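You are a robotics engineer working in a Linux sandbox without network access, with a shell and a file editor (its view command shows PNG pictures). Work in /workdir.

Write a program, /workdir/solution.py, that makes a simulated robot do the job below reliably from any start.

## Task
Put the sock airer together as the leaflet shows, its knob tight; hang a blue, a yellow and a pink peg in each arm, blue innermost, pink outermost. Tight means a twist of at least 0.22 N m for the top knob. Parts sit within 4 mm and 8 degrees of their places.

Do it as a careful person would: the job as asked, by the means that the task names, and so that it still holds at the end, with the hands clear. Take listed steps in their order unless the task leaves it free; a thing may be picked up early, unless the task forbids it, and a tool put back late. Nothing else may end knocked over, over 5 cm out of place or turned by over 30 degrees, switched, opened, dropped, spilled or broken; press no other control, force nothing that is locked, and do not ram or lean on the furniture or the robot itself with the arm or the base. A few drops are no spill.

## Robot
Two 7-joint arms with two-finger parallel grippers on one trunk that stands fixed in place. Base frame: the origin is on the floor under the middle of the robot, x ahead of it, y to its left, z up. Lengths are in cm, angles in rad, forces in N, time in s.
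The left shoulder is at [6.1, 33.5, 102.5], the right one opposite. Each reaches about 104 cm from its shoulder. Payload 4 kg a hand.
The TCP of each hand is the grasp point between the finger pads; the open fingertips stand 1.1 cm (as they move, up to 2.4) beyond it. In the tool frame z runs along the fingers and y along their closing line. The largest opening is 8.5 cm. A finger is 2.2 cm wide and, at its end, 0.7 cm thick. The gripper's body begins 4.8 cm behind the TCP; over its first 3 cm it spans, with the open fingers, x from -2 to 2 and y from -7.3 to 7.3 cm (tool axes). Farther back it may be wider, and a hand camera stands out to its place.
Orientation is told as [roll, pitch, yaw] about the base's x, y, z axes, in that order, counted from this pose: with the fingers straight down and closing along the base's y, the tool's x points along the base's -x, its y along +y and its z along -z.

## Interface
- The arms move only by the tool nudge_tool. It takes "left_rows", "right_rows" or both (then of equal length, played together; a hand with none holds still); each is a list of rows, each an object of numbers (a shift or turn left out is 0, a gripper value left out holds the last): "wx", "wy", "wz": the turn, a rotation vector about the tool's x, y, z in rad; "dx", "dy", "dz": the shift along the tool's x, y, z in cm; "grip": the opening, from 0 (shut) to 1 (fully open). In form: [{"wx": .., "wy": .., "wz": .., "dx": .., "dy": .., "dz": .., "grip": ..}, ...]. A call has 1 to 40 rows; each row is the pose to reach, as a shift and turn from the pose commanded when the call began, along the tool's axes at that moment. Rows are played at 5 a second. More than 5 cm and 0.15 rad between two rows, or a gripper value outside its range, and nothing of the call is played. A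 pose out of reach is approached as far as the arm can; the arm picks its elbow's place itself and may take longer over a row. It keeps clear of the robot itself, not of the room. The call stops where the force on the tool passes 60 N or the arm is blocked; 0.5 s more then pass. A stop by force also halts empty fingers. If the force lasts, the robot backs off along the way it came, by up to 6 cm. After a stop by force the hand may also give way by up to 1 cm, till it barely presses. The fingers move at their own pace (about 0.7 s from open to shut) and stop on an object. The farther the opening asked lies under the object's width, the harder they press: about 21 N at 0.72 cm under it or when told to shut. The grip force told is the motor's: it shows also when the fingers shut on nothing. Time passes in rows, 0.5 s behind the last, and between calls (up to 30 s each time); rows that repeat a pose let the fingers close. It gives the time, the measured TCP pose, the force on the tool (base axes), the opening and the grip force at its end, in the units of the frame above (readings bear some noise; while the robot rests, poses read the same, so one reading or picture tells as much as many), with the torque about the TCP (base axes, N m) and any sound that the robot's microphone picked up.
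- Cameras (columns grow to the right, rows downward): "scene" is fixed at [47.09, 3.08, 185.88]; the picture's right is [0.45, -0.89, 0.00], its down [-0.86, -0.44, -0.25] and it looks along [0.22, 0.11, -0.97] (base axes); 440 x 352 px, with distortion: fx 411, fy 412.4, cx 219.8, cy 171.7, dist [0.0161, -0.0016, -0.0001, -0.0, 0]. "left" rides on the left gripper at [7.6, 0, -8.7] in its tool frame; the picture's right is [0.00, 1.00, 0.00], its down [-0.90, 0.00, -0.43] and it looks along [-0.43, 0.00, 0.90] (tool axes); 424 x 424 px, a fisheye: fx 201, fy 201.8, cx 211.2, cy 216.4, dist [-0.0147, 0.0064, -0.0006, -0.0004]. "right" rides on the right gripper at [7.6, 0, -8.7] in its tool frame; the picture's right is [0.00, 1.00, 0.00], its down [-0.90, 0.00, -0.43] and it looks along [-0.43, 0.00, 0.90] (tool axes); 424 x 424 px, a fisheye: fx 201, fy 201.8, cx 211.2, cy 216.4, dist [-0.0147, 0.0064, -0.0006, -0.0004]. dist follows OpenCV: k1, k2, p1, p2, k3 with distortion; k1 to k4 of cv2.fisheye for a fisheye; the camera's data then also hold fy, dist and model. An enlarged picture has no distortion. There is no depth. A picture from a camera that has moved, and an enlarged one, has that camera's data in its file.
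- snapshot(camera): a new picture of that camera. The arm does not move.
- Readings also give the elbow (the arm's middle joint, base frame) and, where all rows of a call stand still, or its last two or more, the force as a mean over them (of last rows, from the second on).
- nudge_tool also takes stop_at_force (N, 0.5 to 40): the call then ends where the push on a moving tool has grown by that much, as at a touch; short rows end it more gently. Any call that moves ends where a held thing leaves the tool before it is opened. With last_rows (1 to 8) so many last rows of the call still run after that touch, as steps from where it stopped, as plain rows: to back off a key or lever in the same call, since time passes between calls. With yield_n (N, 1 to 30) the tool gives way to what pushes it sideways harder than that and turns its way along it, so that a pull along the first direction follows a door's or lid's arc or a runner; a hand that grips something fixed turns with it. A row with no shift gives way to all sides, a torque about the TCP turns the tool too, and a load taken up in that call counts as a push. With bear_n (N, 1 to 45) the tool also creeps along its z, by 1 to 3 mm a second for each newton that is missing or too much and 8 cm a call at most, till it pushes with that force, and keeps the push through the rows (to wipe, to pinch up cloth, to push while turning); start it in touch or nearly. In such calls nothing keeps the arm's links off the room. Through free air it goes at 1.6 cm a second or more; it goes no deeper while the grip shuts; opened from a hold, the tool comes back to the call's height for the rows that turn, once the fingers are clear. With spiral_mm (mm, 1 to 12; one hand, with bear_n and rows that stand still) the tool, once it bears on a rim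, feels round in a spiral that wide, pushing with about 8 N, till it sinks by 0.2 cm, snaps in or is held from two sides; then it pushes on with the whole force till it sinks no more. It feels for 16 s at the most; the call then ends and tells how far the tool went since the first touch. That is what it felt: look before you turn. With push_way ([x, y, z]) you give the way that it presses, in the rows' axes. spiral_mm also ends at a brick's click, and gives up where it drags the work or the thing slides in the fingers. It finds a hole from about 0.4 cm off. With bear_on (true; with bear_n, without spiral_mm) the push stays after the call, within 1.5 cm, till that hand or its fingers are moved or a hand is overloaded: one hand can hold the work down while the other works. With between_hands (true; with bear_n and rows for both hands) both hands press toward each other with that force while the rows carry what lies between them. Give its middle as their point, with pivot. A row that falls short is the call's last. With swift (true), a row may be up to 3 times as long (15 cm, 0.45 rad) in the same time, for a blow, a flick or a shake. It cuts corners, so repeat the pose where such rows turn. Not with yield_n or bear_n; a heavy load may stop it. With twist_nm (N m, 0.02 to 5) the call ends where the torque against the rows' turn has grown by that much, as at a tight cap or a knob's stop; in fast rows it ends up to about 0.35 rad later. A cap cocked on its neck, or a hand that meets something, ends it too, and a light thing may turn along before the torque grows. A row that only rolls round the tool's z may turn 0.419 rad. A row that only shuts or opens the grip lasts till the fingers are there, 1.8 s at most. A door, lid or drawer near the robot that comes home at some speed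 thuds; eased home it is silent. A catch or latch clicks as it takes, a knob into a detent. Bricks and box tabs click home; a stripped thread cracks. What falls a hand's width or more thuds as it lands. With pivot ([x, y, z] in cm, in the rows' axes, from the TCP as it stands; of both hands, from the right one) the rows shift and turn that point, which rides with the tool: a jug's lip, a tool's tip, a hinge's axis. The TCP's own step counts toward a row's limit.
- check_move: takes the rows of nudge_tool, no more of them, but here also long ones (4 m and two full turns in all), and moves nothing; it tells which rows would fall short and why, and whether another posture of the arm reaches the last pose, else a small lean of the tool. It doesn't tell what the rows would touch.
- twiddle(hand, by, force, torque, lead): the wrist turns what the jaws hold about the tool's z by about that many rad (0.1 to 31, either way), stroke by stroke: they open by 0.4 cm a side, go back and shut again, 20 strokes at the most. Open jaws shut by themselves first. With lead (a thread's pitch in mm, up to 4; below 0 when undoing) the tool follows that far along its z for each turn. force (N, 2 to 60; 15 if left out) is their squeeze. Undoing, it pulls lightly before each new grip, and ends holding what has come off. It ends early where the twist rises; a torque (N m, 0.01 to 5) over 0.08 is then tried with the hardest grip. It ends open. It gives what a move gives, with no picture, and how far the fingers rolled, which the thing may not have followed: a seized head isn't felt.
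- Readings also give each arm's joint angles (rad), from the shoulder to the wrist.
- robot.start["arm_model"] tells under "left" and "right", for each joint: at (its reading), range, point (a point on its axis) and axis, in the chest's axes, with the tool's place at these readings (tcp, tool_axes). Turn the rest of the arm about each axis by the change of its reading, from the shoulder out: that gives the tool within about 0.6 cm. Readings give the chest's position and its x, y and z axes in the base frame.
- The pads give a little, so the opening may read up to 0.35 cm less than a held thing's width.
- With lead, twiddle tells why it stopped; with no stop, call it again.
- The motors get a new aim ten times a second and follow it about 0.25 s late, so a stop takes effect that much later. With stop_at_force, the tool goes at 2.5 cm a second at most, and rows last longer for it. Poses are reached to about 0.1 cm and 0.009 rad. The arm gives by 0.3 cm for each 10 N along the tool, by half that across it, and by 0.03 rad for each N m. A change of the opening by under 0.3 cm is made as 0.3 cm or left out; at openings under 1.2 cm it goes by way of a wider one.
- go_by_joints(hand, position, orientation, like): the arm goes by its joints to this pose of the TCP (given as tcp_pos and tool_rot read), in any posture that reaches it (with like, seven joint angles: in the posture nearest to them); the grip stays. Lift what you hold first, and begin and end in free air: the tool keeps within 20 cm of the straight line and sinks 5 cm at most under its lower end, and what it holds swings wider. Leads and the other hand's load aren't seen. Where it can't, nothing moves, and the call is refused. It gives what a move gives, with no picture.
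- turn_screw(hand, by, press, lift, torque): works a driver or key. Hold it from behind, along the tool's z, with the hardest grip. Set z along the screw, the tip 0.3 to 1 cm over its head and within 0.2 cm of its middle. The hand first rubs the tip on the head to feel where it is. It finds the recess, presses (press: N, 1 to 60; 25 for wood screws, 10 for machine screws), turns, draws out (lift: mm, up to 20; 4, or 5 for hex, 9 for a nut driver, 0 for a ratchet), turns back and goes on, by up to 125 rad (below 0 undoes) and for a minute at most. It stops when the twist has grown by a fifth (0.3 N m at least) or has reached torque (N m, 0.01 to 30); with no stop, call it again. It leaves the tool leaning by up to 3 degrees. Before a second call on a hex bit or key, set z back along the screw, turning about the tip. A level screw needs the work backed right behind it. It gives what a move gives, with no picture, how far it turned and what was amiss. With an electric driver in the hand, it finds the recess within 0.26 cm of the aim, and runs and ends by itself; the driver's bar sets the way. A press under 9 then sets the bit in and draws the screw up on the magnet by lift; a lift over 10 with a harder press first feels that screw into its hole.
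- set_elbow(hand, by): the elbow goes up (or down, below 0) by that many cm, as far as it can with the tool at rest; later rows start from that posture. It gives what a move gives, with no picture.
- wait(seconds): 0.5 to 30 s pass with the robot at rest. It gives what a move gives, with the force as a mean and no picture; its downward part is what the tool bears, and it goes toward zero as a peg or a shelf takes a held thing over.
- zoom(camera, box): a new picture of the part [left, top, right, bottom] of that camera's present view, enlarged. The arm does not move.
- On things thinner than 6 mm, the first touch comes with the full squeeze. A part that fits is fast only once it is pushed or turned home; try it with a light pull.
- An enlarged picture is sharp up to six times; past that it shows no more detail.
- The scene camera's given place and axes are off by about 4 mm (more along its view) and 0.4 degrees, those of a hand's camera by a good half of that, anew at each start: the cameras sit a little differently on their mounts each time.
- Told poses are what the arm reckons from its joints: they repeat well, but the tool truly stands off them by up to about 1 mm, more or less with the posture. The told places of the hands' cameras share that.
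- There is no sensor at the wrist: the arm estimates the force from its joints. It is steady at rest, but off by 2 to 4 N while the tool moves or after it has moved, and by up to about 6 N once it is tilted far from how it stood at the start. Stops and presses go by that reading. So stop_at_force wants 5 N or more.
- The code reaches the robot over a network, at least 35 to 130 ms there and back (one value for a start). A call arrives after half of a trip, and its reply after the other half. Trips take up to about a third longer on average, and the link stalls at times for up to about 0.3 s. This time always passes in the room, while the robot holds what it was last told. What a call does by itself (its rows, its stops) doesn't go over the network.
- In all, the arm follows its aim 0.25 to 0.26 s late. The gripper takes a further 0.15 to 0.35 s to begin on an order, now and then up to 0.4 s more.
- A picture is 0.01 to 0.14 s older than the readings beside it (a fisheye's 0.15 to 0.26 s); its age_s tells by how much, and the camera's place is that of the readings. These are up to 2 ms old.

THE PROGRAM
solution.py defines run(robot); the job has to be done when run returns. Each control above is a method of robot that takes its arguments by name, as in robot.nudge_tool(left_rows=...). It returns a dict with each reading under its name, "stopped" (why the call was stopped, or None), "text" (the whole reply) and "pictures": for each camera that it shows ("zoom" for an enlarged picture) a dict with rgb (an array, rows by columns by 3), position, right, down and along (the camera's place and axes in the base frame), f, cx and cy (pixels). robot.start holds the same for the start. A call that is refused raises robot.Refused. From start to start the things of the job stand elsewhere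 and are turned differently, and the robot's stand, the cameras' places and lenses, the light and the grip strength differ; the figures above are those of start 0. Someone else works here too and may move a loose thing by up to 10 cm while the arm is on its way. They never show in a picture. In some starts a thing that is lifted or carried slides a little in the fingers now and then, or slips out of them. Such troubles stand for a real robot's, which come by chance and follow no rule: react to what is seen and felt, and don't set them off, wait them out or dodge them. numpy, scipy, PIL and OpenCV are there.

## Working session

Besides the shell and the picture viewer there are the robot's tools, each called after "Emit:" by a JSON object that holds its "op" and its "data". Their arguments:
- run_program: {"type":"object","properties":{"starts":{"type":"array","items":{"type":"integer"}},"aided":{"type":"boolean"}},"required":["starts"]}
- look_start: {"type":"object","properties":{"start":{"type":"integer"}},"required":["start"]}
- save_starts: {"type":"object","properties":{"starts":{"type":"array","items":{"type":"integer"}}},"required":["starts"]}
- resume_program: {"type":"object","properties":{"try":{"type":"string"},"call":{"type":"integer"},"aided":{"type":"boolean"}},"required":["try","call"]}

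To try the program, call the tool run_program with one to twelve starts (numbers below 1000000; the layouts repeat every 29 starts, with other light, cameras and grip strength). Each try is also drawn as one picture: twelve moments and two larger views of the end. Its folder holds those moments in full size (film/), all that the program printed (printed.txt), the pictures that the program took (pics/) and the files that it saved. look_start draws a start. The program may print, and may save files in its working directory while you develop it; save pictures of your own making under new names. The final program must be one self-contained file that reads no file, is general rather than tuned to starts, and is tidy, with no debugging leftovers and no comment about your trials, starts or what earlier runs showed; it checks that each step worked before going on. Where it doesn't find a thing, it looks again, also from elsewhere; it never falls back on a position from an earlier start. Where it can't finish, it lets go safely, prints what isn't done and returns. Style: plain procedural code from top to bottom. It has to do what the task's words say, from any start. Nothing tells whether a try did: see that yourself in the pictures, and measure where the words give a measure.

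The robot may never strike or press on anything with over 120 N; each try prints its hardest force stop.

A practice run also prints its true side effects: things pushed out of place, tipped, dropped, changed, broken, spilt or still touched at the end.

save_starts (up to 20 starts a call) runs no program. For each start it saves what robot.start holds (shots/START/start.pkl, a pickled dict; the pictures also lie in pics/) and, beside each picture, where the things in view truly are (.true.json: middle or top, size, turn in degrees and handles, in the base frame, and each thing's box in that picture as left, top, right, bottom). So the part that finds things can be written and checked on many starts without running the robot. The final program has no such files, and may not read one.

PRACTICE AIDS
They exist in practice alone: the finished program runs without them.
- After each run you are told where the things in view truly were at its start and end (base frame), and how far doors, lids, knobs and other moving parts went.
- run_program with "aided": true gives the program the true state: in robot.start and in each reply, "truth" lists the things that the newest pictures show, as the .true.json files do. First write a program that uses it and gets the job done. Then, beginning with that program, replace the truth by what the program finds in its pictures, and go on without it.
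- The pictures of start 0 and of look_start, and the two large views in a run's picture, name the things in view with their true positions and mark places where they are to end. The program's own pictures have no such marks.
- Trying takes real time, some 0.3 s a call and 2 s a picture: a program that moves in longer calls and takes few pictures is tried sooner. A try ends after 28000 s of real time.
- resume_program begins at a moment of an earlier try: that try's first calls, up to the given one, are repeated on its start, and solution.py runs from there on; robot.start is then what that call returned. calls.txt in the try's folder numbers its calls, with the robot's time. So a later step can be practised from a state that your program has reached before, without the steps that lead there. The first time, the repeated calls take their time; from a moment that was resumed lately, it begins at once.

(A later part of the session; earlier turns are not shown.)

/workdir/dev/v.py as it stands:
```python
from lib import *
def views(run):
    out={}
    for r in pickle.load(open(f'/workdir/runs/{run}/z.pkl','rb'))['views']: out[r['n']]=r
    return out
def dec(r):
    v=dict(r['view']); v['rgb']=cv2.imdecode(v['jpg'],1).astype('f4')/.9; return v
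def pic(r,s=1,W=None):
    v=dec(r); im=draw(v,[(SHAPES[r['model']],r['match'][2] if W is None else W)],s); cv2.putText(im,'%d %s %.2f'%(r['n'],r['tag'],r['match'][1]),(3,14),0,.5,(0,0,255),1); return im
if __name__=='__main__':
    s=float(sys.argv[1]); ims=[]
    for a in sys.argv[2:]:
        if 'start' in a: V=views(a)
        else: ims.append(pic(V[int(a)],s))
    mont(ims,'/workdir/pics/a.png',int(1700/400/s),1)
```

```bash
cd /workdir && ls dev && cat dev/s2.py && cat dev/s3.py && cat dev/ed.py && ls runs/048_start311
```

```text
b1.py
b2.py
b3.py
b4.py
b5.py
b6.py
b7.py
b8.py
build.py
c1.py
c2.py
c3.py
c4.py
c5.py
cal.py
cal2.py
col.py
dimlib.py
dims.py
dims2.py
dims3.py
dr.py
e1.py
ed.py
fing_run.py
g1.py
gu.py
hooks.py
j.py
j2.py
kin_test.py
knobs.pkl
lg
lib.py
mc.py
meas.py
mont.py
pl.py
ps.py
q1.py
q2.py
q3.py
r1.py
r2.py
s1.py
s2.py
s3.py
sc.py
src_037
st.py
sv.py
t1.py
t10.py
t11.py
t12.py
t13.py
t14.py
t15.py
t16.py
t2.py
t20.py
t21.py
t22.py
t3.py
t4.py
t5.py
t6.py
t7.py
t8.py
t9.py
tab.py
v.py
x1.py
x2.py
x3.py
x4.py
x5.py
x6.py
x7.py
x8.py
x9.py
x_base.py
zshow.py
from lib import *
import os
V=[]
for d in sorted(glob.glob('/workdir/runs/*')):
    if os.path.exists(d+'/first.pkl') and '032_' not in d: v=pickle.load(open(d+'/first.pkl','rb')); T=v['things']
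    elif os.path.exists(d+'/s1.pkl') and '032_' not in d: v,s=pickle.load(open(d+'/s1.pkl','rb')); T=pickle.loads(s)['things']
    else: continue
    v.pop('chroma'); v['rgb']=v['rgb'].astype('f4'); L=tinted(v,'brown',.02); o=[]
    for b in T[:2]:
        v['blockers']=NO_BOXES; m=locate(SHAPES['board'],[b['pose']],v,L,1,FLAT); o+=[m.share,m.evidence]
    rel=inverse(T[0]['pose'])@T[1]['pose']
    n=len(v['rgb']); mid=v['rgb'][int(.3*n):int(.7*n):4,int(.3*n):int(.7*n):4].reshape(-1,3); c=chroma(mid)
    old=np.median(c[mid[:,1]>=np.median(mid[:,1])],0)[:2]
    order=np.argsort(c[:,1]); k=len(c)
    print(d[-12:],np.round(o,2),np.round(rel[:2,3]),round(np.arctan2(rel[1,0],rel[0,0])/DEG),'old',old.round(2),'pct',np.percentile(c[:,1],[3,8,20,30,40,50,60,70]).round(2))
from v import *
V=views('048_start311')
for n in (30,33,34,35):
    r=V[n]; v=dec(r); L=tinted(v,'any')
    for slack in (SLIPPED,(0.8,0.2,0.8,0.15,0.1,0.15)):
        m=locate(SHAPES['hub'],r['guesses'],v,tinted(v,'white',.06),2.0,slack,r['args'][2]); m=rated(SHAPES['hub'],m.pose,v,L)
        print(n,round(m.share,2),round(m.evidence,1),turn_vector((inverse(r['tool'])@m.pose)[:3,:3]), (inverse(r['tool'])@m.pose)[:3,3])
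import glob
def sub(a,b,n=1):
    fs=[f for f in sorted(glob.glob('/workdir/src/[0-9]*.py'))+['/workdir/dev/hooks.py'] if a in open(f).read()]
    assert len(fs)==1,(fs,a); s=open(fs[0]).read(); assert s.count(a)==n,(s.count(a),a); open(fs[0],'w').write(s.replace(a,b))
def func(name,new):
    import re
    for f in sorted(glob.glob('/workdir/src/[0-9]*.py')):
        s=open(f).read(); m=re.search(r'^def %s\(.*?(?=\n\n\n|\n*\Z)'%name,s,re.S|re.M)
        if m:
            new=new.strip('\n'); open(f,'w').write(s[:m.start()]+new+s[m.end()+(0 if new else 3):]); return
    raise KeyError(name)
calls.txt
film
film.png
log.txt
printed.txt
s1.jpg
s1.pkl
s106.jpg
s110.jpg
s112.jpg
s15.jpg
s17.jpg
s176.jpg
s19.jpg
s197.jpg
s199.jpg
s2.jpg
s2.pkl
s201.jpg
s201.pkl
s203.jpg
s205.jpg
s207.jpg
s209.jpg
s21.jpg
s210.jpg
s211.jpg
s212.jpg
s213.jpg
s213.pkl
s23.jpg
s25.jpg
s27.jpg
s3.jpg
s3.pkl
s4.jpg
s4.pkl
s76.jpg
solution.py
z.pkl
```

```bash
cd /workdir && cat src/70_act.py
```

```text
# ---------------------------------------------------------------- taking and passing parts

def holder_of(part):
    return next(hand for hand, load in state["load"].items() if load and load["part"] is part)


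def squared(kind, hold, way, width):
    """How a part lies in the tool's frame once the pads have pressed it flat and to the middle."""
    closing = hold[1, :3]
    face = np.sign(closing) * (np.abs(closing) == np.abs(closing).max())
    if (kind == "knob" and width > 3) or (kind == "arm" and width > 2):
        face = unit(closing * ((1, 1, 0) if kind == "knob" else (0, 1, 1)))
    hold = turned_about(pose((fingertip(width) - 0.7) * Z), turn_onto(hold[:3, :3] @ face, Y), hold)
    return shifted(hold, -apply(hold @ way, (fingertip(width) - 0.7) * Z)[1] * Y)


def inspect(hand, part):
    measure_load(hand, part)
    if part["kind"] == "arm":
        measure_tenon(hand, part)


def let_go(hand, room=FINGER_ROOM, distance=4.0):
    state["load"][hand] = None
    grip(hand, reading(hand, "opening") + room)
    state["aim"][hand] = tool(hand)
    withdraw(hand, distance)


def close_on(hand, part, grasp, measure):
    """From just before a grasp, goes in, makes sure that the part is still there, and shuts the fingers."""
    table = state["grasps"][part["kind"]]
    way, width = table["poses"][grasp], table["widths"][grasp]
    state["tried"].append(part["pose"] @ way)
    try:
        settle(hand, part["pose"] @ way @ pose(-3.5 * Z))
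        press(hand, state["aim"][hand] @ pose(3.5 * Z), 8)
        measure(hand, part)
        distance, angle = apart(part["pose"] @ way, tool(hand))
        if distance > 0.6 or angle > 0.25:
            raise Setback(f"the {hand} hand did not get round the {part['name']}")
        grip(hand, 0)
        if abs(reading(hand, "opening") - width + 0.1) > 0.45:
            grip(hand, max(width, reading(hand, "opening")) + FINGER_ROOM)
            raise Setback(f"the {hand} hand did not get hold of the {part['name']}")
    except Setback:
        withdraw(hand, 6)
        raise
    state["tried"].pop()
    hold = squared(part["kind"], inverse(tool(hand)) @ part["pose"], way, width)
    state["load"][hand] = {"part": part, "width": width, "hold": hold}
    part.update(status="held", pose=tool(hand) @ hold)


def take(part, where):
    """Takes hold of a loose part by a grasp from which it can be brought to that pose, and tells by which hand."""
    kind, table = part["kind"], state["grasps"][part["kind"]]
    for _ in range(3):
        planned, way = part["pose"], best_way(part, where, table, picking_costs(part))
        if not np.isfinite(way["cost"]):
            overlook(min(HANDS, key=lambda one: length(planned[:3, 3] - SHOULDER[one])), planned[:3, 3])
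            raise Setback(f"no hand can take the {part['name']}")
        hand, grasp = way["hand"], way["grasp"]
        park(OTHER[hand])
        state["tried"].append(planned @ table["poses"][grasp])
        travel(hand, drawn_in(hand, state["tried"][-1] @ HOVER))
        grip(hand, table["openings"][grasp])
        measure_loose(hand, part)
        state["tried"].pop()
        distance, angle = apart(planned, part["pose"])
        if distance < 0.4 and angle < 0.1:
            break
    close_on(hand, part, grasp, measure_loose)
    return hand


def pick_up(part, where):
    hand = take(part, where)
    stood = part["pose"][2, 3]
    if part["kind"] in HOLDERS and part["pose"][2, 2] > 0.9:
        while part["pose"][2, 3] < stood + 1.5:
            slide(hand, drawn_in(hand, shifted(state["aim"][hand], 2.8 * Z)), 0.4)
    else:
        withdraw(hand, 2.2, 0.4)
    inspect(hand, part)


def present_grasp(part):
    """The grasp by which a part is held, as a table of one."""
    load = state["load"][holder_of(part)]
    return grasp_table(part["kind"], [(inverse(load["hold"]), load["width"], load["width"] + FINGER_ROOM, 0.0)])


def hand_over(part, way):
    giver = holder_of(part)
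    taker, table = OTHER[giver], state["grasps"][part["kind"]]
    state["tried"].append(way["meeting"] @ table["poses"][way["taken"]])
    travel(giver, way["meeting"] @ inverse(state["load"][giver]["hold"]))
    measure_load(giver, part)
    grip(taker, table["openings"][way["taken"]])
    travel(taker, part["pose"] @ table["poses"][way["taken"]] @ HOVER)
    measure_load(taker, part)
    state["tried"].pop()
    close_on(taker, part, way["taken"], measure_load)
    let_go(giver, distance=7.0)
    park(giver)
    inspect(taker, part)


def put_down(part):
    """Lowers a held part onto a free spot of a board, as flat as may be, and lets it go."""
    hand, solids = holder_of(part), obstacles(part)
    body, middle = body_of(hand), state["load"][hand]["hold"] @ pose(SHAPES[part["kind"]]["middle"])
    turns = [facing(0 * Z, heading * DEG, lean * DEG) @ spin(roll * DEG)
             for heading in range(0, 360, 30) for lean in (0, 25, 50) for roll in range(0, 360 if lean else 1, 90)]
    turns = np.array([shifted(one, Z * (BOARD - corners(placed(one, body))[..., 2].min())) for one in turns])
    poses = np.concatenate([shifted(turns, apply(board["pose"], (x, y, 0)) * (1, 1, 0))
                            for board in state["things"][:2] for x in range(-9, 10, 3) for y in range(9, 25, 3)])
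    costs = strain(hand, poses) + (poses @ middle)[:, 2, 3] + poses[:, 2, 2]
    likely = np.argsort(costs)[:1500]
    upright = solids[corners(solids)[..., 2].max(1) > BOARD + 0.1]
    room = gaps(placed(poses[likely], body), upright, 4.0).reshape(len(likely), -1).min(1)
    best = poses[likely[np.argmin(costs[likely] + 0.6 * (4 - room) ** 2)]]
    park(OTHER[hand])
    travel(hand, shifted(best, 3 * Z))
    press(hand, shifted(best, -1.2 * Z), 6, 0.2)
    lose(part)
    let_go(hand, 3.0)


# ---------------------------------------------------------------- fitting parts

TOUCH = 7
# For each part: the push that takes it home, the hardest push that the airer stands there, the height above
# home under which it stays in by itself, and the point of it that ends where it first met its host.
PUSH = {"post": 14, "hub": 24, "arm": 12, "blue peg": 17, "yellow peg": 17, "pink peg": 14}
HARDEST = {"post": 30, "hub": 38, "arm": 24, "blue peg": 38, "yellow peg": 38, "pink peg": 20}
SECURE = {"post": 1.2, "hub": 1.3, "arm": 0.9, "knob": 1.08, "peg": 3.5}
MOUTH = {"post": 3 * Z, "hub": 0.5 * Z, "arm": TENON * X - 0.4 * Z, "knob": 1.4 * Z, "peg": -1.4 * Z}
# Where the fingertips may press on each kind of part, and how far apart.
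CROWNS = {"post": (17.9 * Z, 0.0), "hub": (1.1 * Z, 3.0), "arm": (TENON * X + 0.4 * Z, 0.0), "peg": (0 * Z, 0.0)}
HOME = 0.28
SAG = {"blue peg": 0.1, "yellow peg": 0.17, "pink peg": 0.24}  # of the airer, under a hand that barely presses
TIGHT = 0.3


def place_foot(seat, foot):
    """Slides the foot, which is too heavy for a stretched arm to lift, to where both hands reach the airer well."""
    site = building_site(foot)
    site = min((site @ spin(k * np.pi / 2) for k in range(4)), key=lambda one: apart(one, foot["pose"])[1])
    distance, angle = apart(site, foot["pose"])
    if distance > 1 or angle > 0.1:
        hand = take(foot, site)
        start, goal = state["aim"][hand], site @ inverse(state["load"][hand]["hold"])
        eased = [shifted(one, 0.6 * Z) for one in [start] * 3 + steps(start, goal, 1.0)]
        follow(hand, eased + steps(eased[-1], goal, 0.25) + [goal])
        foot.update(pose=pose([*foot["pose"][:2, 3], TABLE], levelled("foot", foot["pose"])[:3, :3]), status="loose")
        let_go(hand)
        measure_loose(hand, foot)
    foot["status"] = "fitted"
    seat.update(part=foot, done=True)


def vantage(hand, part, seat, over):
    """Of some tool poses near this one, that from which the camera sees most round the seat's mouth."""
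    model, pieces = host_shape(seat)
    mouth = apply(seat_pose(seat), MOUTH[part["kind"]])
    others, solids = solids_of(present_but(part, *pieces), "core"), obstacles()

    def merit(offset):
        where = shifted(over, offset)
        eye = where @ state["mount"][hand]
        glance = turn_onto(Z, unit(apply(inverse(eye), mouth)))
        screens = placed(where, np.r_[finger_screens(reading(hand, "opening")), body_of(hand)[14:]])
        view = blank_view(eye @ pose(rotation=turn(glance)), np.r_[others, grown(screens, 0.15)])
        points, *_, lengths = visible_edges(model, pieces[0]["pose"], view)
        shown = np.log(lengths @ np.exp(-(length(apply(pieces[0]["pose"], points) - mouth) / 5) ** 2) + 0.01)
        room = clearance(placed(where, body_of(hand)), solids, 1.0)
        trouble = 0.1 * length(offset) + 0.1 * strain(hand, where) + exposure(where) + failures(where)
        return shown + 2 * room - trouble - 5 * max(length(glance) - 0.7, 0)

    offsets = [rise * Z + radius * turn(Z * k * np.pi / 6) @ X
               for rise in (0, 2.5) for radius in (0, 2.5, 5, 7.5, 10) for k in range(12 if radius else 1)]
    return shifted(over, max(offsets, key=merit))


def height_held(part, seat):
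    """How far a held part is above its place."""
    mouth = MOUTH[part["kind"]]
    return apply(part["pose"], mouth)[2] - apply(seat_pose(seat), mouth)[2] + SAG.get(part["name"], 0)


def askew(part, seat):
    """Whether a part leans too much to be in its seat; a peg's lean is hard to tell once its shank is hidden."""
    return part["pose"][:3, 2] @ seat_pose(seat)[:3, 2] < np.cos((30 if part["kind"] == "peg" else 8) * DEG)


def push(part, seat, force, farthest=np.inf):
    """Pushes a held part down toward its place, and looks whether it has shifted in the fingers."""
    hand, depth = holder_of(part), min(max(height_held(part, seat), 0) + 0.3 + GIVE * force, farthest)
    press(hand, shifted(state["aim"][hand], -depth * Z), force, max(depth / 38, 0.2))
    measure_load(hand, part, may_swing=part["kind"] != "peg" or height_held(part, seat) < -0.5)


def work_in(part, seat):
    """Pushes a part home that has found its way in; where it sticks, rocks it and keeps each lean that helps."""
    hand, force = holder_of(part), PUSH[part["name"]]
    mouth, began = seat_pose(seat) @ pose(MOUTH[part["kind"]]), tool(hand)[:3, 3]
    push(part, seat, force)
    for count, lean in enumerate(angle * axis for angle in (0.035, 0.07) for axis in (Y, X, -X, -Y)):
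        before = height_held(part, seat)
        if not HOME < before < ENTRY[part["kind"]] - 0.3 or askew(part, seat):
            return
        drift = (tool(hand)[:3, 3] - began) * (1, 1, 0)
        aim = shifted(state["aim"][hand], -unit(drift) * max(length(drift) - 0.8, 0))
        follow(hand, [turned_about(mouth, lean, aim)] * 2)
        push(part, seat, force + count / 12 * (HARDEST[part["name"]] - force))
        if height_held(part, seat) > max(before - 0.2, HOME):
            follow(hand, [turned_about(mouth, -lean, state["aim"][hand])] * 2)


def comes_free(part, seat):
    """Lifts a held part a little and tells whether its host stays behind; if not, sets both down again."""
    hand, (model, pieces) = holder_of(part), host_shape(seat)
    slide(hand, shifted(state["aim"][hand], 1.4 * Z), 0.4)
    view = screened(close_up(hand, pieces[0]), *pieces)
    layers = layers_for(pieces[0], view)
    stayed, lifted = (locate(model, [shifted(pieces[0]["pose"], z * Z)], view, layers, 0.2, BUILT) for z in (0, 1.2))
    free = lifted.share < max(stayed.share + 0.05, SEEN)
    if not free:
        push(part, seat, PUSH[part["name"]])
    return free


def push_in(part, seat, position, misses):
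    """Brings a held part over its seat and pushes it in; after misses it aims a little aside."""
    hand, kind = holder_of(part), part["kind"]

    def tool_at(height):
        return shifted(like_poses(kind, seat_pose(seat))[position], height * Z) @ inverse(state["load"][hand]["hold"])

    state["tried"].append(vantage(hand, part, seat, tool_at(ENTRY[kind] + 1.3)))
    travel(hand, state["tried"][-1])
    measure_host(hand, seat)
    state["tried"].pop()
    (inspect if misses else measure_load)(hand, part)
    if apart(tool_at(0), tool(hand))[1] > 0.25:
        return False
    if apart(tool_at(ENTRY[kind] + 1.3), tool(hand))[0] > 3:
        travel(hand, tool_at(ENTRY[kind] + 1.3))
        measure_load(hand, part)
    aside = 0.08 * np.sqrt(misses) * turn(2.4 * misses * Z) @ X
    settle(hand, shifted(tool_at(ENTRY[kind] + 0.5), aside))
    over = state["aim"][hand]
    # An arm that lands on the rim swings between the pads before the push is felt, so it goes only a short way.
    push(part, seat, TOUCH, 1.25 if kind == "arm" else np.inf)
    if -0.7 < height_held(part, seat) < ENTRY[kind] - (0.12 if kind == "peg" else 0.33) and not askew(part, seat):
        if kind != "knob" and height_held(part, seat) > 0.15:
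            work_in(part, seat)
        if (height_held(part, seat) < SECURE[kind] and not askew(part, seat)) or not comes_free(part, seat):
            return True
    slide(hand, shifted(over, 0.9 * Z), 0.4)
    return False


def fit_held(part, seat):
    """Gets a held part into its seat, passing it from hand to hand if need be."""
    misses = 0
    for _ in range(9):
        hand = holder_of(part)
        so_far = np.array([[0 if one == hand else np.inf] for one in HANDS])
        way = best_way(part, seat_pose(seat), present_grasp(part), so_far)
        if way["meeting"] is not None:
            hand_over(part, way)
        elif way["position"] is None:
            break
        elif push_in(part, seat, way["position"], misses):
            part.update(status="fitted", host=seat["host"]["part"])
            seat["part"] = part
            let_go(hand)
            return hand
        else:
            misses += 1
    put_down(part)
    raise Setback(f"the {part['name']} has to be taken anew")


def feel_height(hand, part, home):
    """Presses on a part with the fingertips, and tells how far above their pose at home it stops them."""
    force = PUSH[part["name"]]
    settle(hand, shifted(home, (SECURE[part["kind"]] + 1) * Z))
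    over = state["aim"][hand]
    press(hand, shifted(home, -(0.3 + GIVE * force) * Z), force, 0.25)
    rise = tool(hand)[2, 3] - home[2, 3] + SAG.get(part["name"], 0)
    slide(hand, over, 1.0)
    return rise


def bear_down(hand, touch, force):
    """From that tool pose, keeps up a push for some seconds; it aims within the foot's rim, lest the airer tip."""
    lever = apply(touch, fingertip(0) * Z) - state["seats"][0]["part"]["pose"][:3, 3]
    back = unit(lever - unit(lever * (1, 1, 0)) * min(length(lever[:2]), 7))
    settle(hand, shifted(touch, 0.5 * back))
    start = state["aim"][hand]
    call("nudge_tool", **rows_for(hand, [start] * 30), bear_n=force, push_way=(-back @ start[:3, :3]).tolist())
    for _ in range(4):
        if (tool(hand) - start)[:3, 3] @ back < 1:
            follow(hand, [shifted(state["aim"][hand], min(0.8 * k, 2.4) * back) for k in range(1, 7)])
    state["aim"][hand] = tool(hand)


def tamp(part, seat):
    """Pushes a part down with the fingertips, and tells by touch how far it still stands above its place."""
    kind = part["kind"]
    crown, opening = CROWNS[kind]
    ways = [(shifted(way, 0.6 * unit(way[:3, 2] * (1, 1, 0))), *rest) for angle in range(0, 180, 30)
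            for way, *rest in fan(crown, turn(Z * angle * DEG) @ X, -Z, opening, [0.0], 30, room=0)]
    table = grasp_table(kind, ways)
    base = table["seating"] + failures(seat_pose(seat) @ table["poses"])
    costs = stance_costs(table, seat_pose(seat), obstacles(part), base, 5)
    side, best = np.unravel_index(costs.argmin(), costs.shape)
    hand, way = HANDS[side], table["poses"][best]
    park(OTHER[hand])
    state["tried"].append(seat_pose(seat) @ way)
    travel(hand, drawn_in(hand, shifted(state["tried"][-1], (SECURE[kind] + 2.5) * Z)))
    grip(hand, 6.0)
    measure_host(hand, seat)
    if kind == "peg" and np.isinf(height_in_seat(hand, part, seat)):
        not_found(part)
    state["tried"].pop()
    grip(hand, opening)
    home = seat_pose(seat) @ way
    rise = feel_height(hand, part, home)
    for force in (30, 34):
        if rise > HOME:
            bear_down(hand, shifted(home, rise * Z), force)
            rise = feel_height(hand, part, home)
    return rise


def check_home(hand, part, seat):
    """Makes sure that a part sits all the way down; hand is that which has just let it go, if any."""
    if hand and height_held(part, seat) < HOME and height_in_seat(hand, part, seat) < 0.45:
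        return
    rise = tamp(part, seat)
    if not -0.7 <= rise <= HOME + 0.05 * part["misses"]:
        not_found(part, surely=rise < -0.7)


def on_knob(hand, knob):
    """The upright tool pose that holds the knob's flanks, with the wrist wound back."""
    point = knob["pose"][:3, 3] + Z * (0.4 + fingertip(4.05))
    return facing(point, heading_of(hand, point)) @ spin(-1.8)


def roll(hand, angle, count, **options):
    """Rolls the tool; tells whether the twist rose to that of a tight knob."""
    rows = [{"wz": angle * (k + 1) / count} for k in range(count)]
    stopped = call("nudge_tool", **{f"{hand}_rows": rows}, twist_nm=TIGHT, **options)["stopped"]
    return "torque" in (stopped or "")


def tighten(knob, seat):
    """Screws the knob down until a slow turn meets the twist wanted."""
    hand = min(HANDS, key=lambda one: strain(one, shifted(on_knob(one, knob), 2 * Z)))
    park(OTHER[hand])
    for _ in range(8):
        grip(hand, 6.0)
        travel(hand, drawn_in(hand, shifted(on_knob(hand, knob), 3.5 * Z)))
        rise = height_in_seat(hand, knob, seat)
        if np.isinf(rise):
            not_found(knob)
        knob["pose"] = seat_pose(seat) @ pose(rise * Z)
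        settle(hand, shifted(on_knob(hand, knob), 2 * Z))
        settle(hand, on_knob(hand, knob))
        grip(hand, 0)
        if rise > 0.55:
            roll(hand, 3.6, 24, bear_n=8)
        resisted = "twist" in (call("twiddle", hand=hand, by=31, lead=1.25, torque=TIGHT)["stopped"] or "")
        if resisted:
            grip(hand, 0)
        tight = resisted and roll(hand, 0.6, 30)
        let_go(hand)
        slide(hand, state["aim"][hand] @ spin(-0.6 * SIDE[hand] * reading(hand, "joint angles")[6]))
        if tight and height_in_seat(hand, knob, seat) < HOME:
            return
    raise Setback("the knob is not tight")


def do_step(seats):
    """Fills one of several like seats, and checks it."""
    name = seats[0]["name"]
    parts = things("held") or [thing for thing in things("loose") if thing["name"] == name]
    hand, seat = None, next((seat for seat in seats if seat["part"]), None)
    if not seat and not parts:
        raise Setback(f"no {name} is to be seen")
    if name == "foot":
        return place_foot(seats[0], parts[0])
    if not seat:
        part = parts[0]
        if part["status"] == "loose":
            part, part["seat"] = next_pair(parts, seats)
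            pick_up(part, seat_pose(part["seat"]))
        seat = part["seat"]
        hand = fit_held(part, seat)
    if name == "knob":
        tighten(seat["part"], seat)
    else:
        check_home(hand, seat["part"], seat)
    seat["part"]["pose"], seat["done"] = seat_pose(seat), True


# ---------------------------------------------------------------- the job

LEEWAYS = (0.0, 0.06, -0.05)


def look_around(name, attempt):
    """Takes the hands out of the way and surveys the table; a missing part is also sought from nearby."""
    leeway = LEEWAYS[(attempt - 1) % len(LEEWAYS)]
    for hand in HANDS:
        if state["load"][hand]:
            travel(hand, viewpoint(hand, apply(bench_frame(), (-28 * SIDE[hand], 10, 0))))
        else:
            park(hand, (85 - 25 * (attempt % 2 == 0)) * DEG)
    survey(look("scene", table_middle(), 70, 14), leeway)
    for hand, x, y in itertools.product(HANDS, (28, 8), (8, 26)):
        if missing(name) and not things("held"):
            overlook(hand, apply(bench_frame(), (-x * SIDE[hand], y, 0)), leeway)


def get_ready():
    """Finds all things and makes the three cameras agree."""
    list_things()
    for hand in HANDS:
        if not swing_over(hand, rest_pose(hand)):
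            glide(hand, thinned(sweep(hand, state["aim"][hand], rest_pose(hand))))
    scene = look("scene", table_middle(), 70, 14)
    balance_by_table(scene)
    for leeway in (0, -0.04, 0.04, -0.08, 0.08, -0.12):
        seek(missing("board"), scene, leeway)
        if not missing("board"):
            break
    else:
        raise Setback("the boards with the parts are not to be seen")
    balance_by_boards(scene)
    survey(scene)
    if things("missing"):
        survey(scene, min(LEEWAYS))
    state["leaflet"] = find_leaflet(scene)
    boards = sorted(things("loose", kind="board"), key=lambda board: (inverse(bench_frame()) @ board["pose"])[0, 3])
    for hand, board in zip(HANDS, boards):
        for spot, enough in (((0, 14, 0), CLEARLY_SEEN), ((0, 24, 0), CLEARLY_SEEN), ((12, 20, 0), SEEN)):
            if align_by_fingers(hand, apply(board["pose"], spot)) > enough:
                break
        else:
            raise Setback(f"the {hand} camera does not show its fingers")
        overlook(hand, apply(board["pose"], (0, 12, 0)))
    model = joined([(SHAPES["board"], board["pose"]) for board in boards])
    align(scene, model, np.eye(4), 2.0, (0.6, 0.6, 1.0, 0.01, 0.01, 0.01))
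    for post in things("loose", kind="post"):
        if post["standing"]:
            add_thing("stand", "brown", post["pose"], "fixed")
    if not things("missing"):
        state["first view"] = {**scene, "things": [dict(thing) for thing in things("loose")]}


def undone():
    return [seat for seat in state["seats"] if not seat["done"]]


def build():
    """Fills the seats in their order, looking again after each setback."""
    in_a_row, in_all = 0, 0
    while undone() and in_a_row < 12 and in_all < 50:
        name = undone()[0]["name"]
        try:
            for part in things("held"):
                if part["name"] != name or in_a_row % 3 == 0:
                    put_down(part)
            if in_a_row:
                look_around(name, in_a_row)
            do_step([seat for seat in undone() if seat["name"] == name])
            in_a_row = 0
        except Setback as trouble:
            print(f"Trying again: {trouble}.")
            in_a_row, in_all = in_a_row + 1, in_all + 1


def clear_away():
    """Lays down what is still held, and takes the hands away from the airer."""
    for part in things("held"):
        put_down(part)
    for hand in HANDS:
        park(hand)


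def succeeds(stage):
    for _ in range(3):
        try:
            stage()
            return True
        except Setback as trouble:
            print(f"Trying again: {trouble}.")
    return False


def run(robot):
    wake(robot)
    state["grasps"] = {kind: grasp_table(kind, grasp_list(kind)) for kind in SYMMETRY}
    state["seats"] = list_seats()
    if succeeds(get_ready):
        build()
        succeeds(clear_away)
    left_over = [seat["name"] for seat in undone()]
    print("Not done: " + ", ".join(left_over) if left_over else "The sock airer is complete.")
```

```bash
cd /workdir && cat src/20_fit.py; cat dev/lib.py dev/hooks.py dev/r1.py
```

```text
# ---------------------------------------------------------------- measuring in pictures

def project(view, points):
    local = (points - view["pose"][:3, 3]) @ view["pose"][:3, :3]
    return local[..., :2] / np.maximum(local[..., 2:], 0.1) * view["f"] + view["centre"]


def sample(image, pixels):
    pixels = pixels.astype(np.float32)
    return cv2.remap(image, pixels[..., 0], pixels[..., 1], cv2.INTER_LINEAR, borderMode=cv2.BORDER_REPLICATE)


def in_picture(view, pixels, margin=2):
    return ((pixels > margin) & (pixels < np.array(view["rgb"].shape[1::-1]) - 1 - margin)).all(-1)


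def visible_edges(model, where, view):
    """Edge samples that the view shows: points, pixels, outward normals, outline flags, lengths in pixels."""
    eye = apply(inverse(where), view["pose"][:3, 3])
    points, along, face_a, face_b, rounding = np.split(model["edges"], [3, 6, 9, 12], 1)
    sight = unit(eye - points)
    facing = np.sort(np.c_[(face_a * sight).sum(1), (face_b * sight).sum(1)], 1)
    outline = facing[:, 0] < 0
    outward = unit(np.cross(along, sight))
    outward *= np.where((outward * (face_a + face_b)).sum(1, keepdims=True) < 0, -1, 1)
    points = points + rounding * np.where(outline[:, None], outward, unit(face_a + face_b))
    keep = (facing[:, 1] > 0) & (outline | (rounding[:, 0] < 0.11) & (facing[:, 0] > 0.12))
    keep &= length(np.cross(unit(along), sight)) > 0.1
    pixels = project(view, apply(where, points))
    keep &= in_picture(view, pixels)
    keep[keep] = ~hidden(points[keep], eye, model["core"])
    keep[keep] = ~hidden(apply(where, points[keep]), view["pose"][:3, 3], view["blockers"])
    points, pixels = points[keep], pixels[keep]
    tangent = project(view, apply(where, points + along[keep])) - pixels
    normals = unit(np.c_[-tangent[:, 1], tangent[:, 0]])
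    beyond = project(view, apply(where, points + 0.01 * outward[keep])) - pixels
    normals *= np.sign((normals * beyond).sum(1, keepdims=True))
    return points, pixels, normals, outline[keep], length(tangent)


def nearest_edges(image, pixels, normals, reach):
    """For each pixel, how far along its normal the likeliest image edge lies, and its strength."""
    step = 0.5 if reach < 5 else 1.0
    offsets = np.arange(-reach - 2, reach + 2.1, step)
    line = pixels[:, None] + offsets[:, None] * normals[:, None]
    aside = np.c_[-normals[:, 1], normals[:, 0]][:, None]
    profile = sum(sample(image, line + k * aside) for k in (-2, 0, 2)) / 3
    slope = length(profile[:, 2:] - profile[:, :-2]) / (2 * step)
    left, peak, right = slope[:, :-2], slope[:, 1:-1], slope[:, 2:]
    strength = peak ** 2 / (peak ** 2 + 12) * ((peak >= left) & (peak > right))
    liking = strength * np.sqrt(peak) * np.exp(-(1.5 * offsets[2:-2] / reach) ** 2)
    best = np.arange(len(pixels)), liking.argmax(1)
    between = (right - left)[best] / (2 * np.maximum((2 * peak - left - right)[best], 1e-3))
    return offsets[2:-2][best[1]] + step * np.clip(between, -1, 1), strength[best]


def nudged(where, change):
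    return where @ pose(change[:3], turn(change[3:]))


def pixel_scale(view, point):
    return view["f"] / max((point - view["pose"][:3, 3]) @ view["pose"][:3, 2], 1)


def fit(model, where, view, expected, slack, about, reaches):
    """Moves the model onto the edges in the view.

    slack tells how far it may be from the expected pose: three shifts and three turns in the frame about.
    """
    firmness = np.diag(1 / np.square(slack))
    for reach in reaches:
        points, pixels, normals = visible_edges(model, where, view)[:3]
        if len(points) < 8:
            break
        points = apply(where, points)
        slopes = [project(view, points + 0.001 * axis) - pixels for axis in about[:3, :3].T]
        by_shift = np.stack([(slope * normals).sum(1) for slope in slopes], 1) * 1000
        rows = np.c_[by_shift, np.cross(apply(inverse(about), points), by_shift)]
        offsets, strengths = nearest_edges(view["rgb"], pixels, normals, reach)
        back = inverse(about) @ expected @ inverse(where) @ about
        pull = firmness @ np.r_[back[:3, 3], turn_vector(back[:3, :3])]
        change = np.zeros(6)
        for scale in (0.8, 0.4, 0.25, 0.25):
            weights = strengths / (1 + ((offsets - rows @ change) / (scale * reach)) ** 2) ** 2 * 0.5 / reach
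            change = np.linalg.solve((rows.T * weights) @ rows + firmness, (rows.T * weights) @ offsets + pull)
        where = nudged(about, change) @ inverse(about) @ where
    return where


CLIPPED, BLEACHED = 251, 230
GREY = [(0, 0.7, 0, 0.18), (0, -0.5, 0, 0.15), (1, -0.35, 0, 0.1), (-1, 0.35, 0, 0.1)]
# Each colour is a set of bounds on log(green / red), log(blue / red) and log(green).
COLOURS = {"mint": [(1, 0, 0, -0.06), (1, -0.6, 0, -0.09)], "blue": [(0, 0.5, 0, -0.14)],
           "pink": [(-1, 0, 0, -0.14), (-1.35, 1, 0, -0.06)], "brown": [(0, -0.7, 0, -0.36)],
           "yellow": [(1.15, -0.5, 0, -0.19), (0, -0.5, 0, -0.25)], "any": [(0, 0, 0, 1)],
           "white": GREY + [(0, 0, 0.3, -1.27)], "dark": GREY + [(0, 0, -0.3, 1.48)]}


def chroma(rgb):
    red, green, blue = np.moveaxis(np.log(rgb + 4), -1, 0)
    return np.stack([green - red, blue - red, green], -1)


def tinted(view, colour, leeway=0.0):
    """The view's picture with a fourth layer that tells, from 0 to 1, where it has that colour."""
    bounds = np.array(COLOURS[colour], np.float32)
    if "chroma" not in view:
        view["chroma"] = chroma(view["rgb"])
    margin = np.min([view["chroma"] @ bound[:3] + bound[3] for bound in bounds], 0)
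    if colour == "mint":
        margin = np.maximum(margin, (view["rgb"].min(-1) - BLEACHED) / 100)
    return np.dstack([view["rgb"], np.clip((margin + leeway) / 0.08 + 0.5, 0, 1)])


def rated(model, where, view, layers):
    """A pose with the share of the model's edges that the view confirms, and their net length."""
    _, pixels, normals, outline, lengths = visible_edges(model, where, view)
    if len(pixels) < 8:
        return Match(-np.inf, 0.0, where)
    offsets, strengths = nearest_edges(view["rgb"], pixels, normals, 2.5)
    inside, outside = sample(layers, np.array([pixels - 3 * normals, pixels + 3 * normals]))[..., 3]
    found = strengths * np.exp(-(offsets / 1.5) ** 2)
    found *= 0.2 + 0.8 * np.where(outline, inside, np.maximum(inside, outside))
    # Edges that fall on one another in the picture count once.
    pixels = pixels + offsets[:, None] * normals
    between = pixels[:, None] - pixels
    across = (between * normals).sum(2)
    along = np.abs((between * normals[:, ::-1] * (-1, 1)).sum(2))
    overlap = np.exp(-(across / 3) ** 2) * np.maximum(1 - along / lengths, 0) * (normals @ normals.T) ** 4
    weights = lengths / overlap.sum(1) / pixel_scale(view, apply(where, model["middle"]))
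    evidence = weights @ (found - np.where(outline, 0.4, 0.25))
    weights *= np.where(outline, 1, 0.5)
    return Match(evidence, weights @ found / (weights.sum() + 1.5), where)


def slid(model, guess, view, layers, span):
    """The guess, shifted across the view to where colour and contrast suit it best, and a score."""
    _, pixels, normals, outline, _ = visible_edges(model, guess, view)
    if outline.sum() < 8:
        return guess, 0.0
    scale = pixel_scale(view, apply(guess, model["middle"]))
    grain = np.clip(span / 7, 0.1, 0.35)
    steps = np.arange(-round(span / grain), round(span / grain) + 1) * grain
    shifts = np.stack(np.meshgrid(steps, steps), -1).reshape(-1, 1, 2)
    pixels, normals = (values[outline][::outline.sum() // 70 + 1] for values in (pixels, normals))
    inside, outside = (sample(layers, pixels + scale * (shifts + side * grain * normals)) for side in (-1, 1))
    contrast = np.square(inside - outside)[..., :3].sum(-1)
    scores = (inside[..., 3] * (1 - 0.5 * outside[..., 3]) * contrast / (contrast + 400)).mean(1)
    return shifted(guess, view["pose"][:3, :2] @ shifts[scores.argmax(), 0]), scores.max()


def locate(model, guesses, view, layers, span, slack, about=None):
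    """The match near one of the guesses that the view bears out best."""
    def frame(where):
        return pose(apply(where, model["middle"])) if about is None else about

    def settled(start, guess):
        reach = np.clip(0.45 * pixel_scale(view, apply(start, model["middle"])), 6, 12)
        where = fit(model, start, view, guess, slack, frame(start), (reach, 0.7 * reach, 4, 2.5, 2))
        return rated(model, where, view, layers), guess

    rough = sorted(((*slid(model, guess, view, layers, span), guess) for guess in guesses), key=lambda r: -r[1])
    results = [settled(start, guess) for start, _, guess in rough[:16]] + [settled(guesses[0], guesses[0])]
    chance = np.random.default_rng(0)
    scatter = np.minimum(slack, (0.15, 0.15, 0.3, 0.15, 0.15, 0.05))
    for kept, rounds in ((4, 3), (1, 6)):
        results = sorted(results, key=lambda result: -result[0].evidence)[:kept]
        for k in list(range(len(results))) * rounds:
            match, guess = results[k]
            jolt = nudged(frame(match.pose), chance.normal(size=6) * scatter) @ inverse(frame(match.pose))
            results[k] = max(results[k], settled(jolt @ match.pose, guess), key=lambda result: result[0].evidence)
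    return results[0][0]


import glob,pickle,sys,time,json
import numpy as np
np.set_printoptions(precision=3,suppress=True,linewidth=170)
for _f in sorted(glob.glob('/workdir/src/[0-9]*.py')):
    exec(compile(open(_f).read(),_f,'exec'))
sys.path.insert(0,'/workdir/dev')
from mont import mont
def zp(n): return pickle.load(open(glob.glob(f'/workdir/runs/{n}*')[0]+'/z.pkl','rb'))
def asview(p):
    return dict(rgb=cv2.GaussianBlur(p['rgb'].astype('f4'),(0,0),0.8),raw=p['rgb'],pose=pose(p['position'],Rotation.from_matrix(np.array([p['right'],p['down'],p['along']]).T).as_matrix()),f=p['f'],centre=np.array([p['cx'],p['cy']]),blockers=np.zeros((0,15)))
def draw(view,items,s=2,gamma=0.8):
    im=cv2.resize((255*(np.clip(view.get('raw',view['rgb']),0,255)/255.)**gamma).astype('u1'),None,fx=s,fy=s,interpolation=cv2.INTER_CUBIC)
    for k,(model,T) in enumerate(items):
        _,px,n,o,_=visible_edges(model,T,view)
        for u,oo in zip(px,o): cv2.circle(im,tuple(np.round(((u+.5)*s-.5)*16).astype(int)),int(9*s),[(255,0,0),(0,0,255),(0,255,255)][k%3],-1,cv2.LINE_AA,4)
    return im
def tpose(t): return pose(t['centre'],turn(Z*t['yaw']*DEG))
def zs(name):
    z=pickle.load(open(f'/workdir/runs/{name}/z.pkl','rb'))
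    for v in z.values(): v['rgb']=v['rgb'].astype('f4')
    return z
def u8(v): return np.clip(v['rgb'],0,255).astype('u1')
def wire(im,view,solids,s=1,col=(0,255,255),off=(0,0)):
    for c in corners(solids):
        p=((project(view,c)-off+.5)*s-.5)
        for i in range(8):
            for b in (1,2,4):
                if not i&b: cv2.line(im,tuple(np.round(p[i]*16).astype(int)),tuple(np.round(p[i|b]*16).astype(int)),col,1,cv2.LINE_AA,4)
    return im
def sub(view,c,r):
    u=project(view,np.array(c,float)); k=length(project(view,c+view['pose'][:3,0])-u); lo=np.maximum(u-r*k,0).astype(int); hi=(u+r*k).astype(int)
    return {**view,'rgb':view['rgb'][lo[1]:hi[1],lo[0]:hi[0]],'centre':view['centre']-lo}


# ======================= development hooks
import pickle as _pk, time as _tm, traceback as _tb, base64 as _b64, zlib as _zl
np.set_printoptions(precision=2, suppress=True, linewidth=250)
_D = {'calls': 0, 'truth': [], 'n': 0, 'views': [], 't0': _tm.time(), 'states': [], 'match': None}
_logf = open('log.txt', 'w')
def _log(*a):
    _logf.write('%4d %6.0f ' % (_D['calls'], state.get('reading', {}).get('clock', 0)) + ' '.join(str(x) for x in a) + '\n'); _logf.flush()
def _wrap(name):
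    def deco(f):
        g = globals()[name]
        globals()[name] = lambda *a, **k: f(g, *a, **k)
    return deco
_print = print
def print(*a):
    _log('PRINT', *a); _print(*a)
@_wrap('call')
def _(g, name, **k):
    try: r = g(name, **k)
    except Exception as e:
        _D['calls'] += 1; _log('REFUSED', name, e); raise
    _D['calls'] += 1
    if name == 'zoom': _D.setdefault('zooms', []).append(r['pictures']['zoom'])
    if name == 'zoom' and r.get('truth'): _D['truth'] = r['truth']
    h = k.get('hand') or ('left' if 'left_rows' in k else 'right')
    if r.get('stopped') or r.get('heard') or name in ('twiddle', 'go_by_joints') or 'twist_nm' in k:
        _log('  !', name, h, r.get('stopped'), r.get('heard'), r.get('fingers rolled', ''), r.get(h + '_tcp_pos'), 'F', r.get(h + '_force'), 'M', r.get(h + '_wrist_torque'))
    return r
_CEN = {'arm': (0, 0, -1), 'peg': (0, 0, -3), 'post': (0, 0, 8.95), 'foot': (0, 0, 2.6)}
def _err(t, W=None):
    W = t['pose'] if W is None else W
    m = apply(W, _CEN.get(t['kind'], (0, 0, 0))); tilt = np.arccos(np.clip(W[2, 2], -1, 1)) / DEG; yaw = np.arctan2(W[1, 0], W[0, 0]) / DEG
    s = '%s#%d %s y%.1f t%.1f' % (t['name'], t['number'], m, yaw, tilt)
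    c = [u for u in _D['truth'] if t['kind'] in u['name'] and (t['kind'] != 'peg' or t['colour'] in u['name'])]
    if c:
        u = min(c, key=lambda u: length(u['centre'] - m))
        if length(u['centre'] - m) < 3: s += ' ERR %s y%.0f t%.0f' % (m - u['centre'], (yaw - u['yaw'] + 45) % 90 - 45, tilt - u['tilt'])
    return s
@_wrap('locate')
def _(g, model, guesses, view, *a, **k):
    m = g(model, guesses, view, *a, **k); _D['match'] = model, m, view, guesses, a[1:]; return m
def _overlay(view, items):
    im = (255 * (np.clip(view['rgb'], 0, 255) / 255.) ** .8).astype('u1')
    for model, W in items:
        for u in visible_edges(model, W, view)[1]: cv2.circle(im, tuple(np.round(u * 16).astype(int).tolist()), 12, (255, 0, 0), -1, cv2.LINE_AA, 4)
    return im
def _keep(tag, t):
    if not _D['match']: return
    model, m, view, guesses, args = _D['match']; _D['match'] = None; _D['n'] += 1
    _log('  v%d' % _D['n'], tag, view['camera'], 'q%.2f e%.1f' % (m.share, m.evidence), _err(t, t['pose'] if tag == 'loose' else m.pose))
    _D['views'].append({'n': _D['n'], 'tag': tag, 'kind': t['kind'], 'colour': t['colour'], 'model': next((k for k, v in SHAPES.items() if v is model), None), 'match': tuple(m), 'guesses': guesses, 'args': args, 'truth': _D['truth'],
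        'tool': tool(view['camera']), 'view': {**{k: v for k, v in view.items() if k not in ('rgb', 'chroma')}, 'jpg': cv2.imencode('.jpg', np.clip(view['rgb'] * .9, 0, 255).astype('u1'), [1, 97, cv2.IMWRITE_JPEG_SAMPLING_FACTOR, cv2.IMWRITE_JPEG_SAMPLING_FACTOR_444])[1]}})
def _measured(name, tag, pick):
    @_wrap(name)
    def _(g, *a):
        t = pick(*a)
        try: r = g(*a)
        finally: _keep(tag, t)
        if tag == 'seated': _log('  rise %.2f' % r)
        return r
_measured('measure_loose', 'loose', lambda h, p: p)
_measured('measure_host', 'host', lambda h, s: s['host']['part'])
_measured('height_in_seat', 'seated', lambda h, p, s: p)
@_wrap('measure_load')
def _(g, h, p, *aa, **k):
    L = state['load'][holder_of(p)]; a = L['hold']; r = g(h, p, *aa, **k); _keep('load', p)
    d = pose(-1.5 * Z) @ L['hold'] @ inverse(a) @ pose(1.5 * Z); _log('     moved in hand', d[:3, 3], turn_vector(d[:3, :3]) / DEG, 'op', reading(h, 'opening')); return r
@_wrap('measure_tenon')
def _(g, h, p):
    a = p['pose']; _D['match'] = None; g(h, p)
    if _D['match']: _keep('tenon', p); _log('     rolled by %.1f' % (turn_vector((inverse(a) @ p['pose'])[:3, :3])[0] / DEG))
@_wrap('align')
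def _(g, view, *a):
    r = g(view, *a); c = state['correction'][view['camera']]; _log('  ALIGN', view['camera'], '%.2f' % r, c[:3, 3], turn_vector(c[:3, :3]) / DEG); return r
@_wrap('look')
def _(g, *a):
    _D['zooms'] = []; v = g(*a)
    if _MAXSTEPS < 10: _D.setdefault('looks', []).append({'args': a, 'zooms': _D['zooms'], 'state': _frozen(), 'truth': _D['truth']})
    return v
@_wrap('tamp')
def _(g, *a):
    r = g(*a); _log('  TAMP %.2f' % r); return r
@_wrap('survey')
def _(g, view, *a):
    t = _tm.process_time(); r = g(view, *a); _D['n'] += 1
    _log('survey s%d' % _D['n'], view['camera'], 'cpu %.0f' % (_tm.process_time() - t), 'missing', [t['name'] for t in things('missing')])
    im = _overlay(dict(view, blockers=NO_BOXES), [(SHAPES[t['kind']], t['pose']) for t in things('loose', 'fitted')])
    cv2.imwrite('s%d.jpg' % _D['n'], im[..., ::-1], [1, 85])
    if things('missing'): _pk.dump(({**view, 'chroma': None, 'rgb': np.clip(view['rgb'], 0, 255).astype('u1')}, _frozen()), open('s%d.pkl' % _D['n'], 'wb'))
    return r
@_wrap('best_way')
def _(g, p, where, table, before):
    w = g(p, where, table, before); G = table['poses'][w['grasp']]
    _log('way', p['name'], w['hand'], 'cost %.1f' % w['cost'], 'HANDOVER' * (w['meeting'] is not None), 'g%d' % w['grasp'], 'at', G[:3, 3], 'z', G[:3, 2], 'y', G[:3, 1], 'hold %.1f' % table['holding'][w['grasp']]); return w
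@_wrap('route')
def _(g, h, goal, heights):
    t = _tm.process_time(); r = g(h, goal, heights); path = sum(r, []); o = OTHER[h]
    room = gaps(placed(path, body_of(h)), np.r_[obstacles(), limbs(o)[:2], placed(tool(o), body_of(o))], 2.5).reshape(len(path), -1).min(1)
    if room.min() < min(1.2, room[0] - .1, room[-1] - .1) or room.min() < 0 or len(heights) == 1 or not np.isfinite(strain(h, np.array(path)).max()):
        _log('  route', h, 'n', [len(x) for x in r], 'room %.1f (%.1f %.1f)' % (room.min(), room[0], room[-1]), 'strain', [round(float(strain(h, np.array(x)).max()), 1) for x in r], 'cpu %.1f' % (_tm.process_time() - t))
    return r
@_wrap('follow')
def _(g, h, path, **k):
    r = g(h, path, **k)
    if not r and not k: _log('  SHORT', h, path[-1][:3, 3], tool(h)[:3, 3], 'angle %.2f' % apart(path[-1], tool(h))[1], reading(h, 'joint angles'), np.array(posture(h, tool(h))), state['reading']['text'][:200].replace('\n', ' '))
    return r
@_wrap('press')
def _(g, h, goal, *a):
    r = g(h, goal, *a); L = state['load'][h]
    if L or not r: _log('  press', r, 'left', tool(h)[:3, 3] - goal[:3, 3], 'F', reading(h, 'force'), 'off seat %s' % (L['part']['pose'][:3, 3] - seat_pose(L['part']['seat'])[:3, 3]) if L and L['part'].get('seat') and L['part']['seat']['host']['part'] else '')
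    return r
@_wrap('is_contorted')
def _(g, h):
    r = g(h)
    if r: _log('  CONTORTED', h, reading(h, 'joint angles'), plain_joints(h, tool(h)))
    return r
_rng = np.random.default_rng()
class _Dropped(Exception): pass
@_wrap('do_step')
def _(g, seats):
    try: g(seats)
    except _Dropped: pass
@_wrap('build')
def _(g):
    g()
    while _DROP and undone() and 'peg' in undone()[0]['name']:
        name = undone()[0]['name']; print('GIVEUP', name)
        for s in undone():
            if s['name'] == name: s['done'] = True
        for t in missing(name): t['status'] = 'gone'
        g()
@_wrap('push_in')
def _(g, p, seat, position, misses):
    if p['kind'] != 'peg' and _rng.random() > .3: p['dropped'] = True
    if p['kind'] in _DROP and not p.get('dropped') and not misses:
        p['dropped'] = True; h = holder_of(p)
        goal = shifted(like_poses(p['kind'], seat_pose(seat))[position], (ENTRY[p['kind']] + 1.3) * Z + _rng.normal(size=3) * (1.5, 1.5, 0)) @ inverse(state['load'][h]['hold'])
        path = sum(route(h, goal, HEIGHTS), []); ok = [i for i in range(1, len(path)) if exposure(path[i]) < .2]
        if ok and not is_contorted(h):
            i = ok[min(int(_rng.uniform(0, 1.25) * len(ok)), len(ok) - 1)]
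            a, b = thinned(path[:i + 1]), thinned(path[i:] + path[-1:])[:3]
            follow(h, a[:-12]); a = a[-12:]; rows = rows_for(h, a + b + b[-1:] * 2); rows[h + '_rows'][max(len(a) - 2, 0)]['grip'] = min(float(reading(h, 'opening') + 1) / 8.5, 1)
            call('nudge_tool', **rows); state['aim'][h] = tool(h); _log('DROP', p['name'], 'bench', apply(inverse(bench_frame()), path[i][:3, 3]))
            state['load'][h] = None; lose(p); look_around(p['name'], 1); raise _Dropped()
    return g(p, seat, position, misses)
def _frozen():
    return _pk.dumps({k: v for k, v in state.items() if k not in ('robot', 'grasps', 'lens', 'first view')})
@_wrap('do_step')
def _(g, seats):
    _log('STEP', len(_D['states']), seats[0]['name'], len(seats), 'real %.0f cpu %.0f' % (_tm.time() - _D['t0'], _tm.process_time()))
    _D['states'].append((_D['calls'], _frozen()))
    if len(_D['states']) > _MAXSTEPS: raise KeyboardInterrupt
    return g(seats)
@_wrap('get_ready')
def _(g, *a):
    if not _RESUME:
        g(*a)
        if 'first view' in state: v = state['first view']; _pk.dump({**v, 'chroma': None, 'rgb': np.clip(v['rgb'], 0, 255).astype('u1')}, open('first.pkl', 'wb'))
        return
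    r = state['reading']; state.update(_pk.loads(_zl.decompress(_b64.b64decode(_RESUME)))); call('wait', seconds=.5)
@_wrap('wake')
def _(g, robot):
    if _RESUME and 'left_tcp_pos' not in robot.start: robot.start.update({k: v for k, v in robot.wait(seconds=.5).items() if k != 'pictures'})
    g(robot)
@_wrap('run')
def _(g, robot):
    try: g(robot)
    except KeyboardInterrupt: print('cut short')
    except Exception: print(_tb.format_exc()[-400:])
    _log('END real %.0f cpu %.0f' % (_tm.time() - _D['t0'], _tm.process_time()))
    if 'looks' in _D: _pk.dump({'looks': _D['looks'], 'lens': state['lens']}, open('looks.pkl', 'wb'))
    _pk.dump({'views': _D['views'], 'states': _D['states']}, open('z.pkl', 'wb'))
"""replay get_ready from recorded looks"""
import lib
from lib import *
import glob
d=glob.glob('/workdir/runs/036*'+sys.argv[1])[0]; z=pickle.load(open(d+'/looks.pkl','rb')); L=z['looks']; it=iter(L); Zs=[]
state.update(pickle.loads(L[0]['state'])); state['lens']=z['lens']
lib.call=lambda name,**k:{'pictures':{'zoom':Zs.pop(0)}}
for n in ('travel','park','grip','swing_over'): setattr(lib,n,lambda *a:True)
_look=lib.look; V=[]
def look2(cam,*a):
    l=next(it); assert l['args'][0]==cam and l['args'][2:]==a[1:],(l['args'],a); state['reading']=pickle.loads(l['state'])['reading']; Zs[:]=l['zooms']
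    return _look(*l['args'])
lib.look=look2
_sv=lib.survey; ims=[]
def sv(view,*a):
    _sv(view,*a); o=[]
    for t in things('loose'):
        if in_sight(t,view)>.5:
            q=rated(SHAPES[t['kind']],t['pose'],screened(view,t),layers_for(t,view)).share; o.append('%s%.0f'%(t['name'][:2],100*q))
    print(sys.argv[1],view['camera'],np.log(state['gains'][view['camera']])[::2].round(2),'miss',[t['name'] for t in things('missing')],*o)
    V.append(view)
lib.survey=sv
get_ready()
pickle.dump(([{**v,'chroma':None} for v in V],{k:v for k,v in state.items() if k not in('lens','first view')}),open('/tmp/r%s.pkl'%sys.argv[1],'wb'))
```

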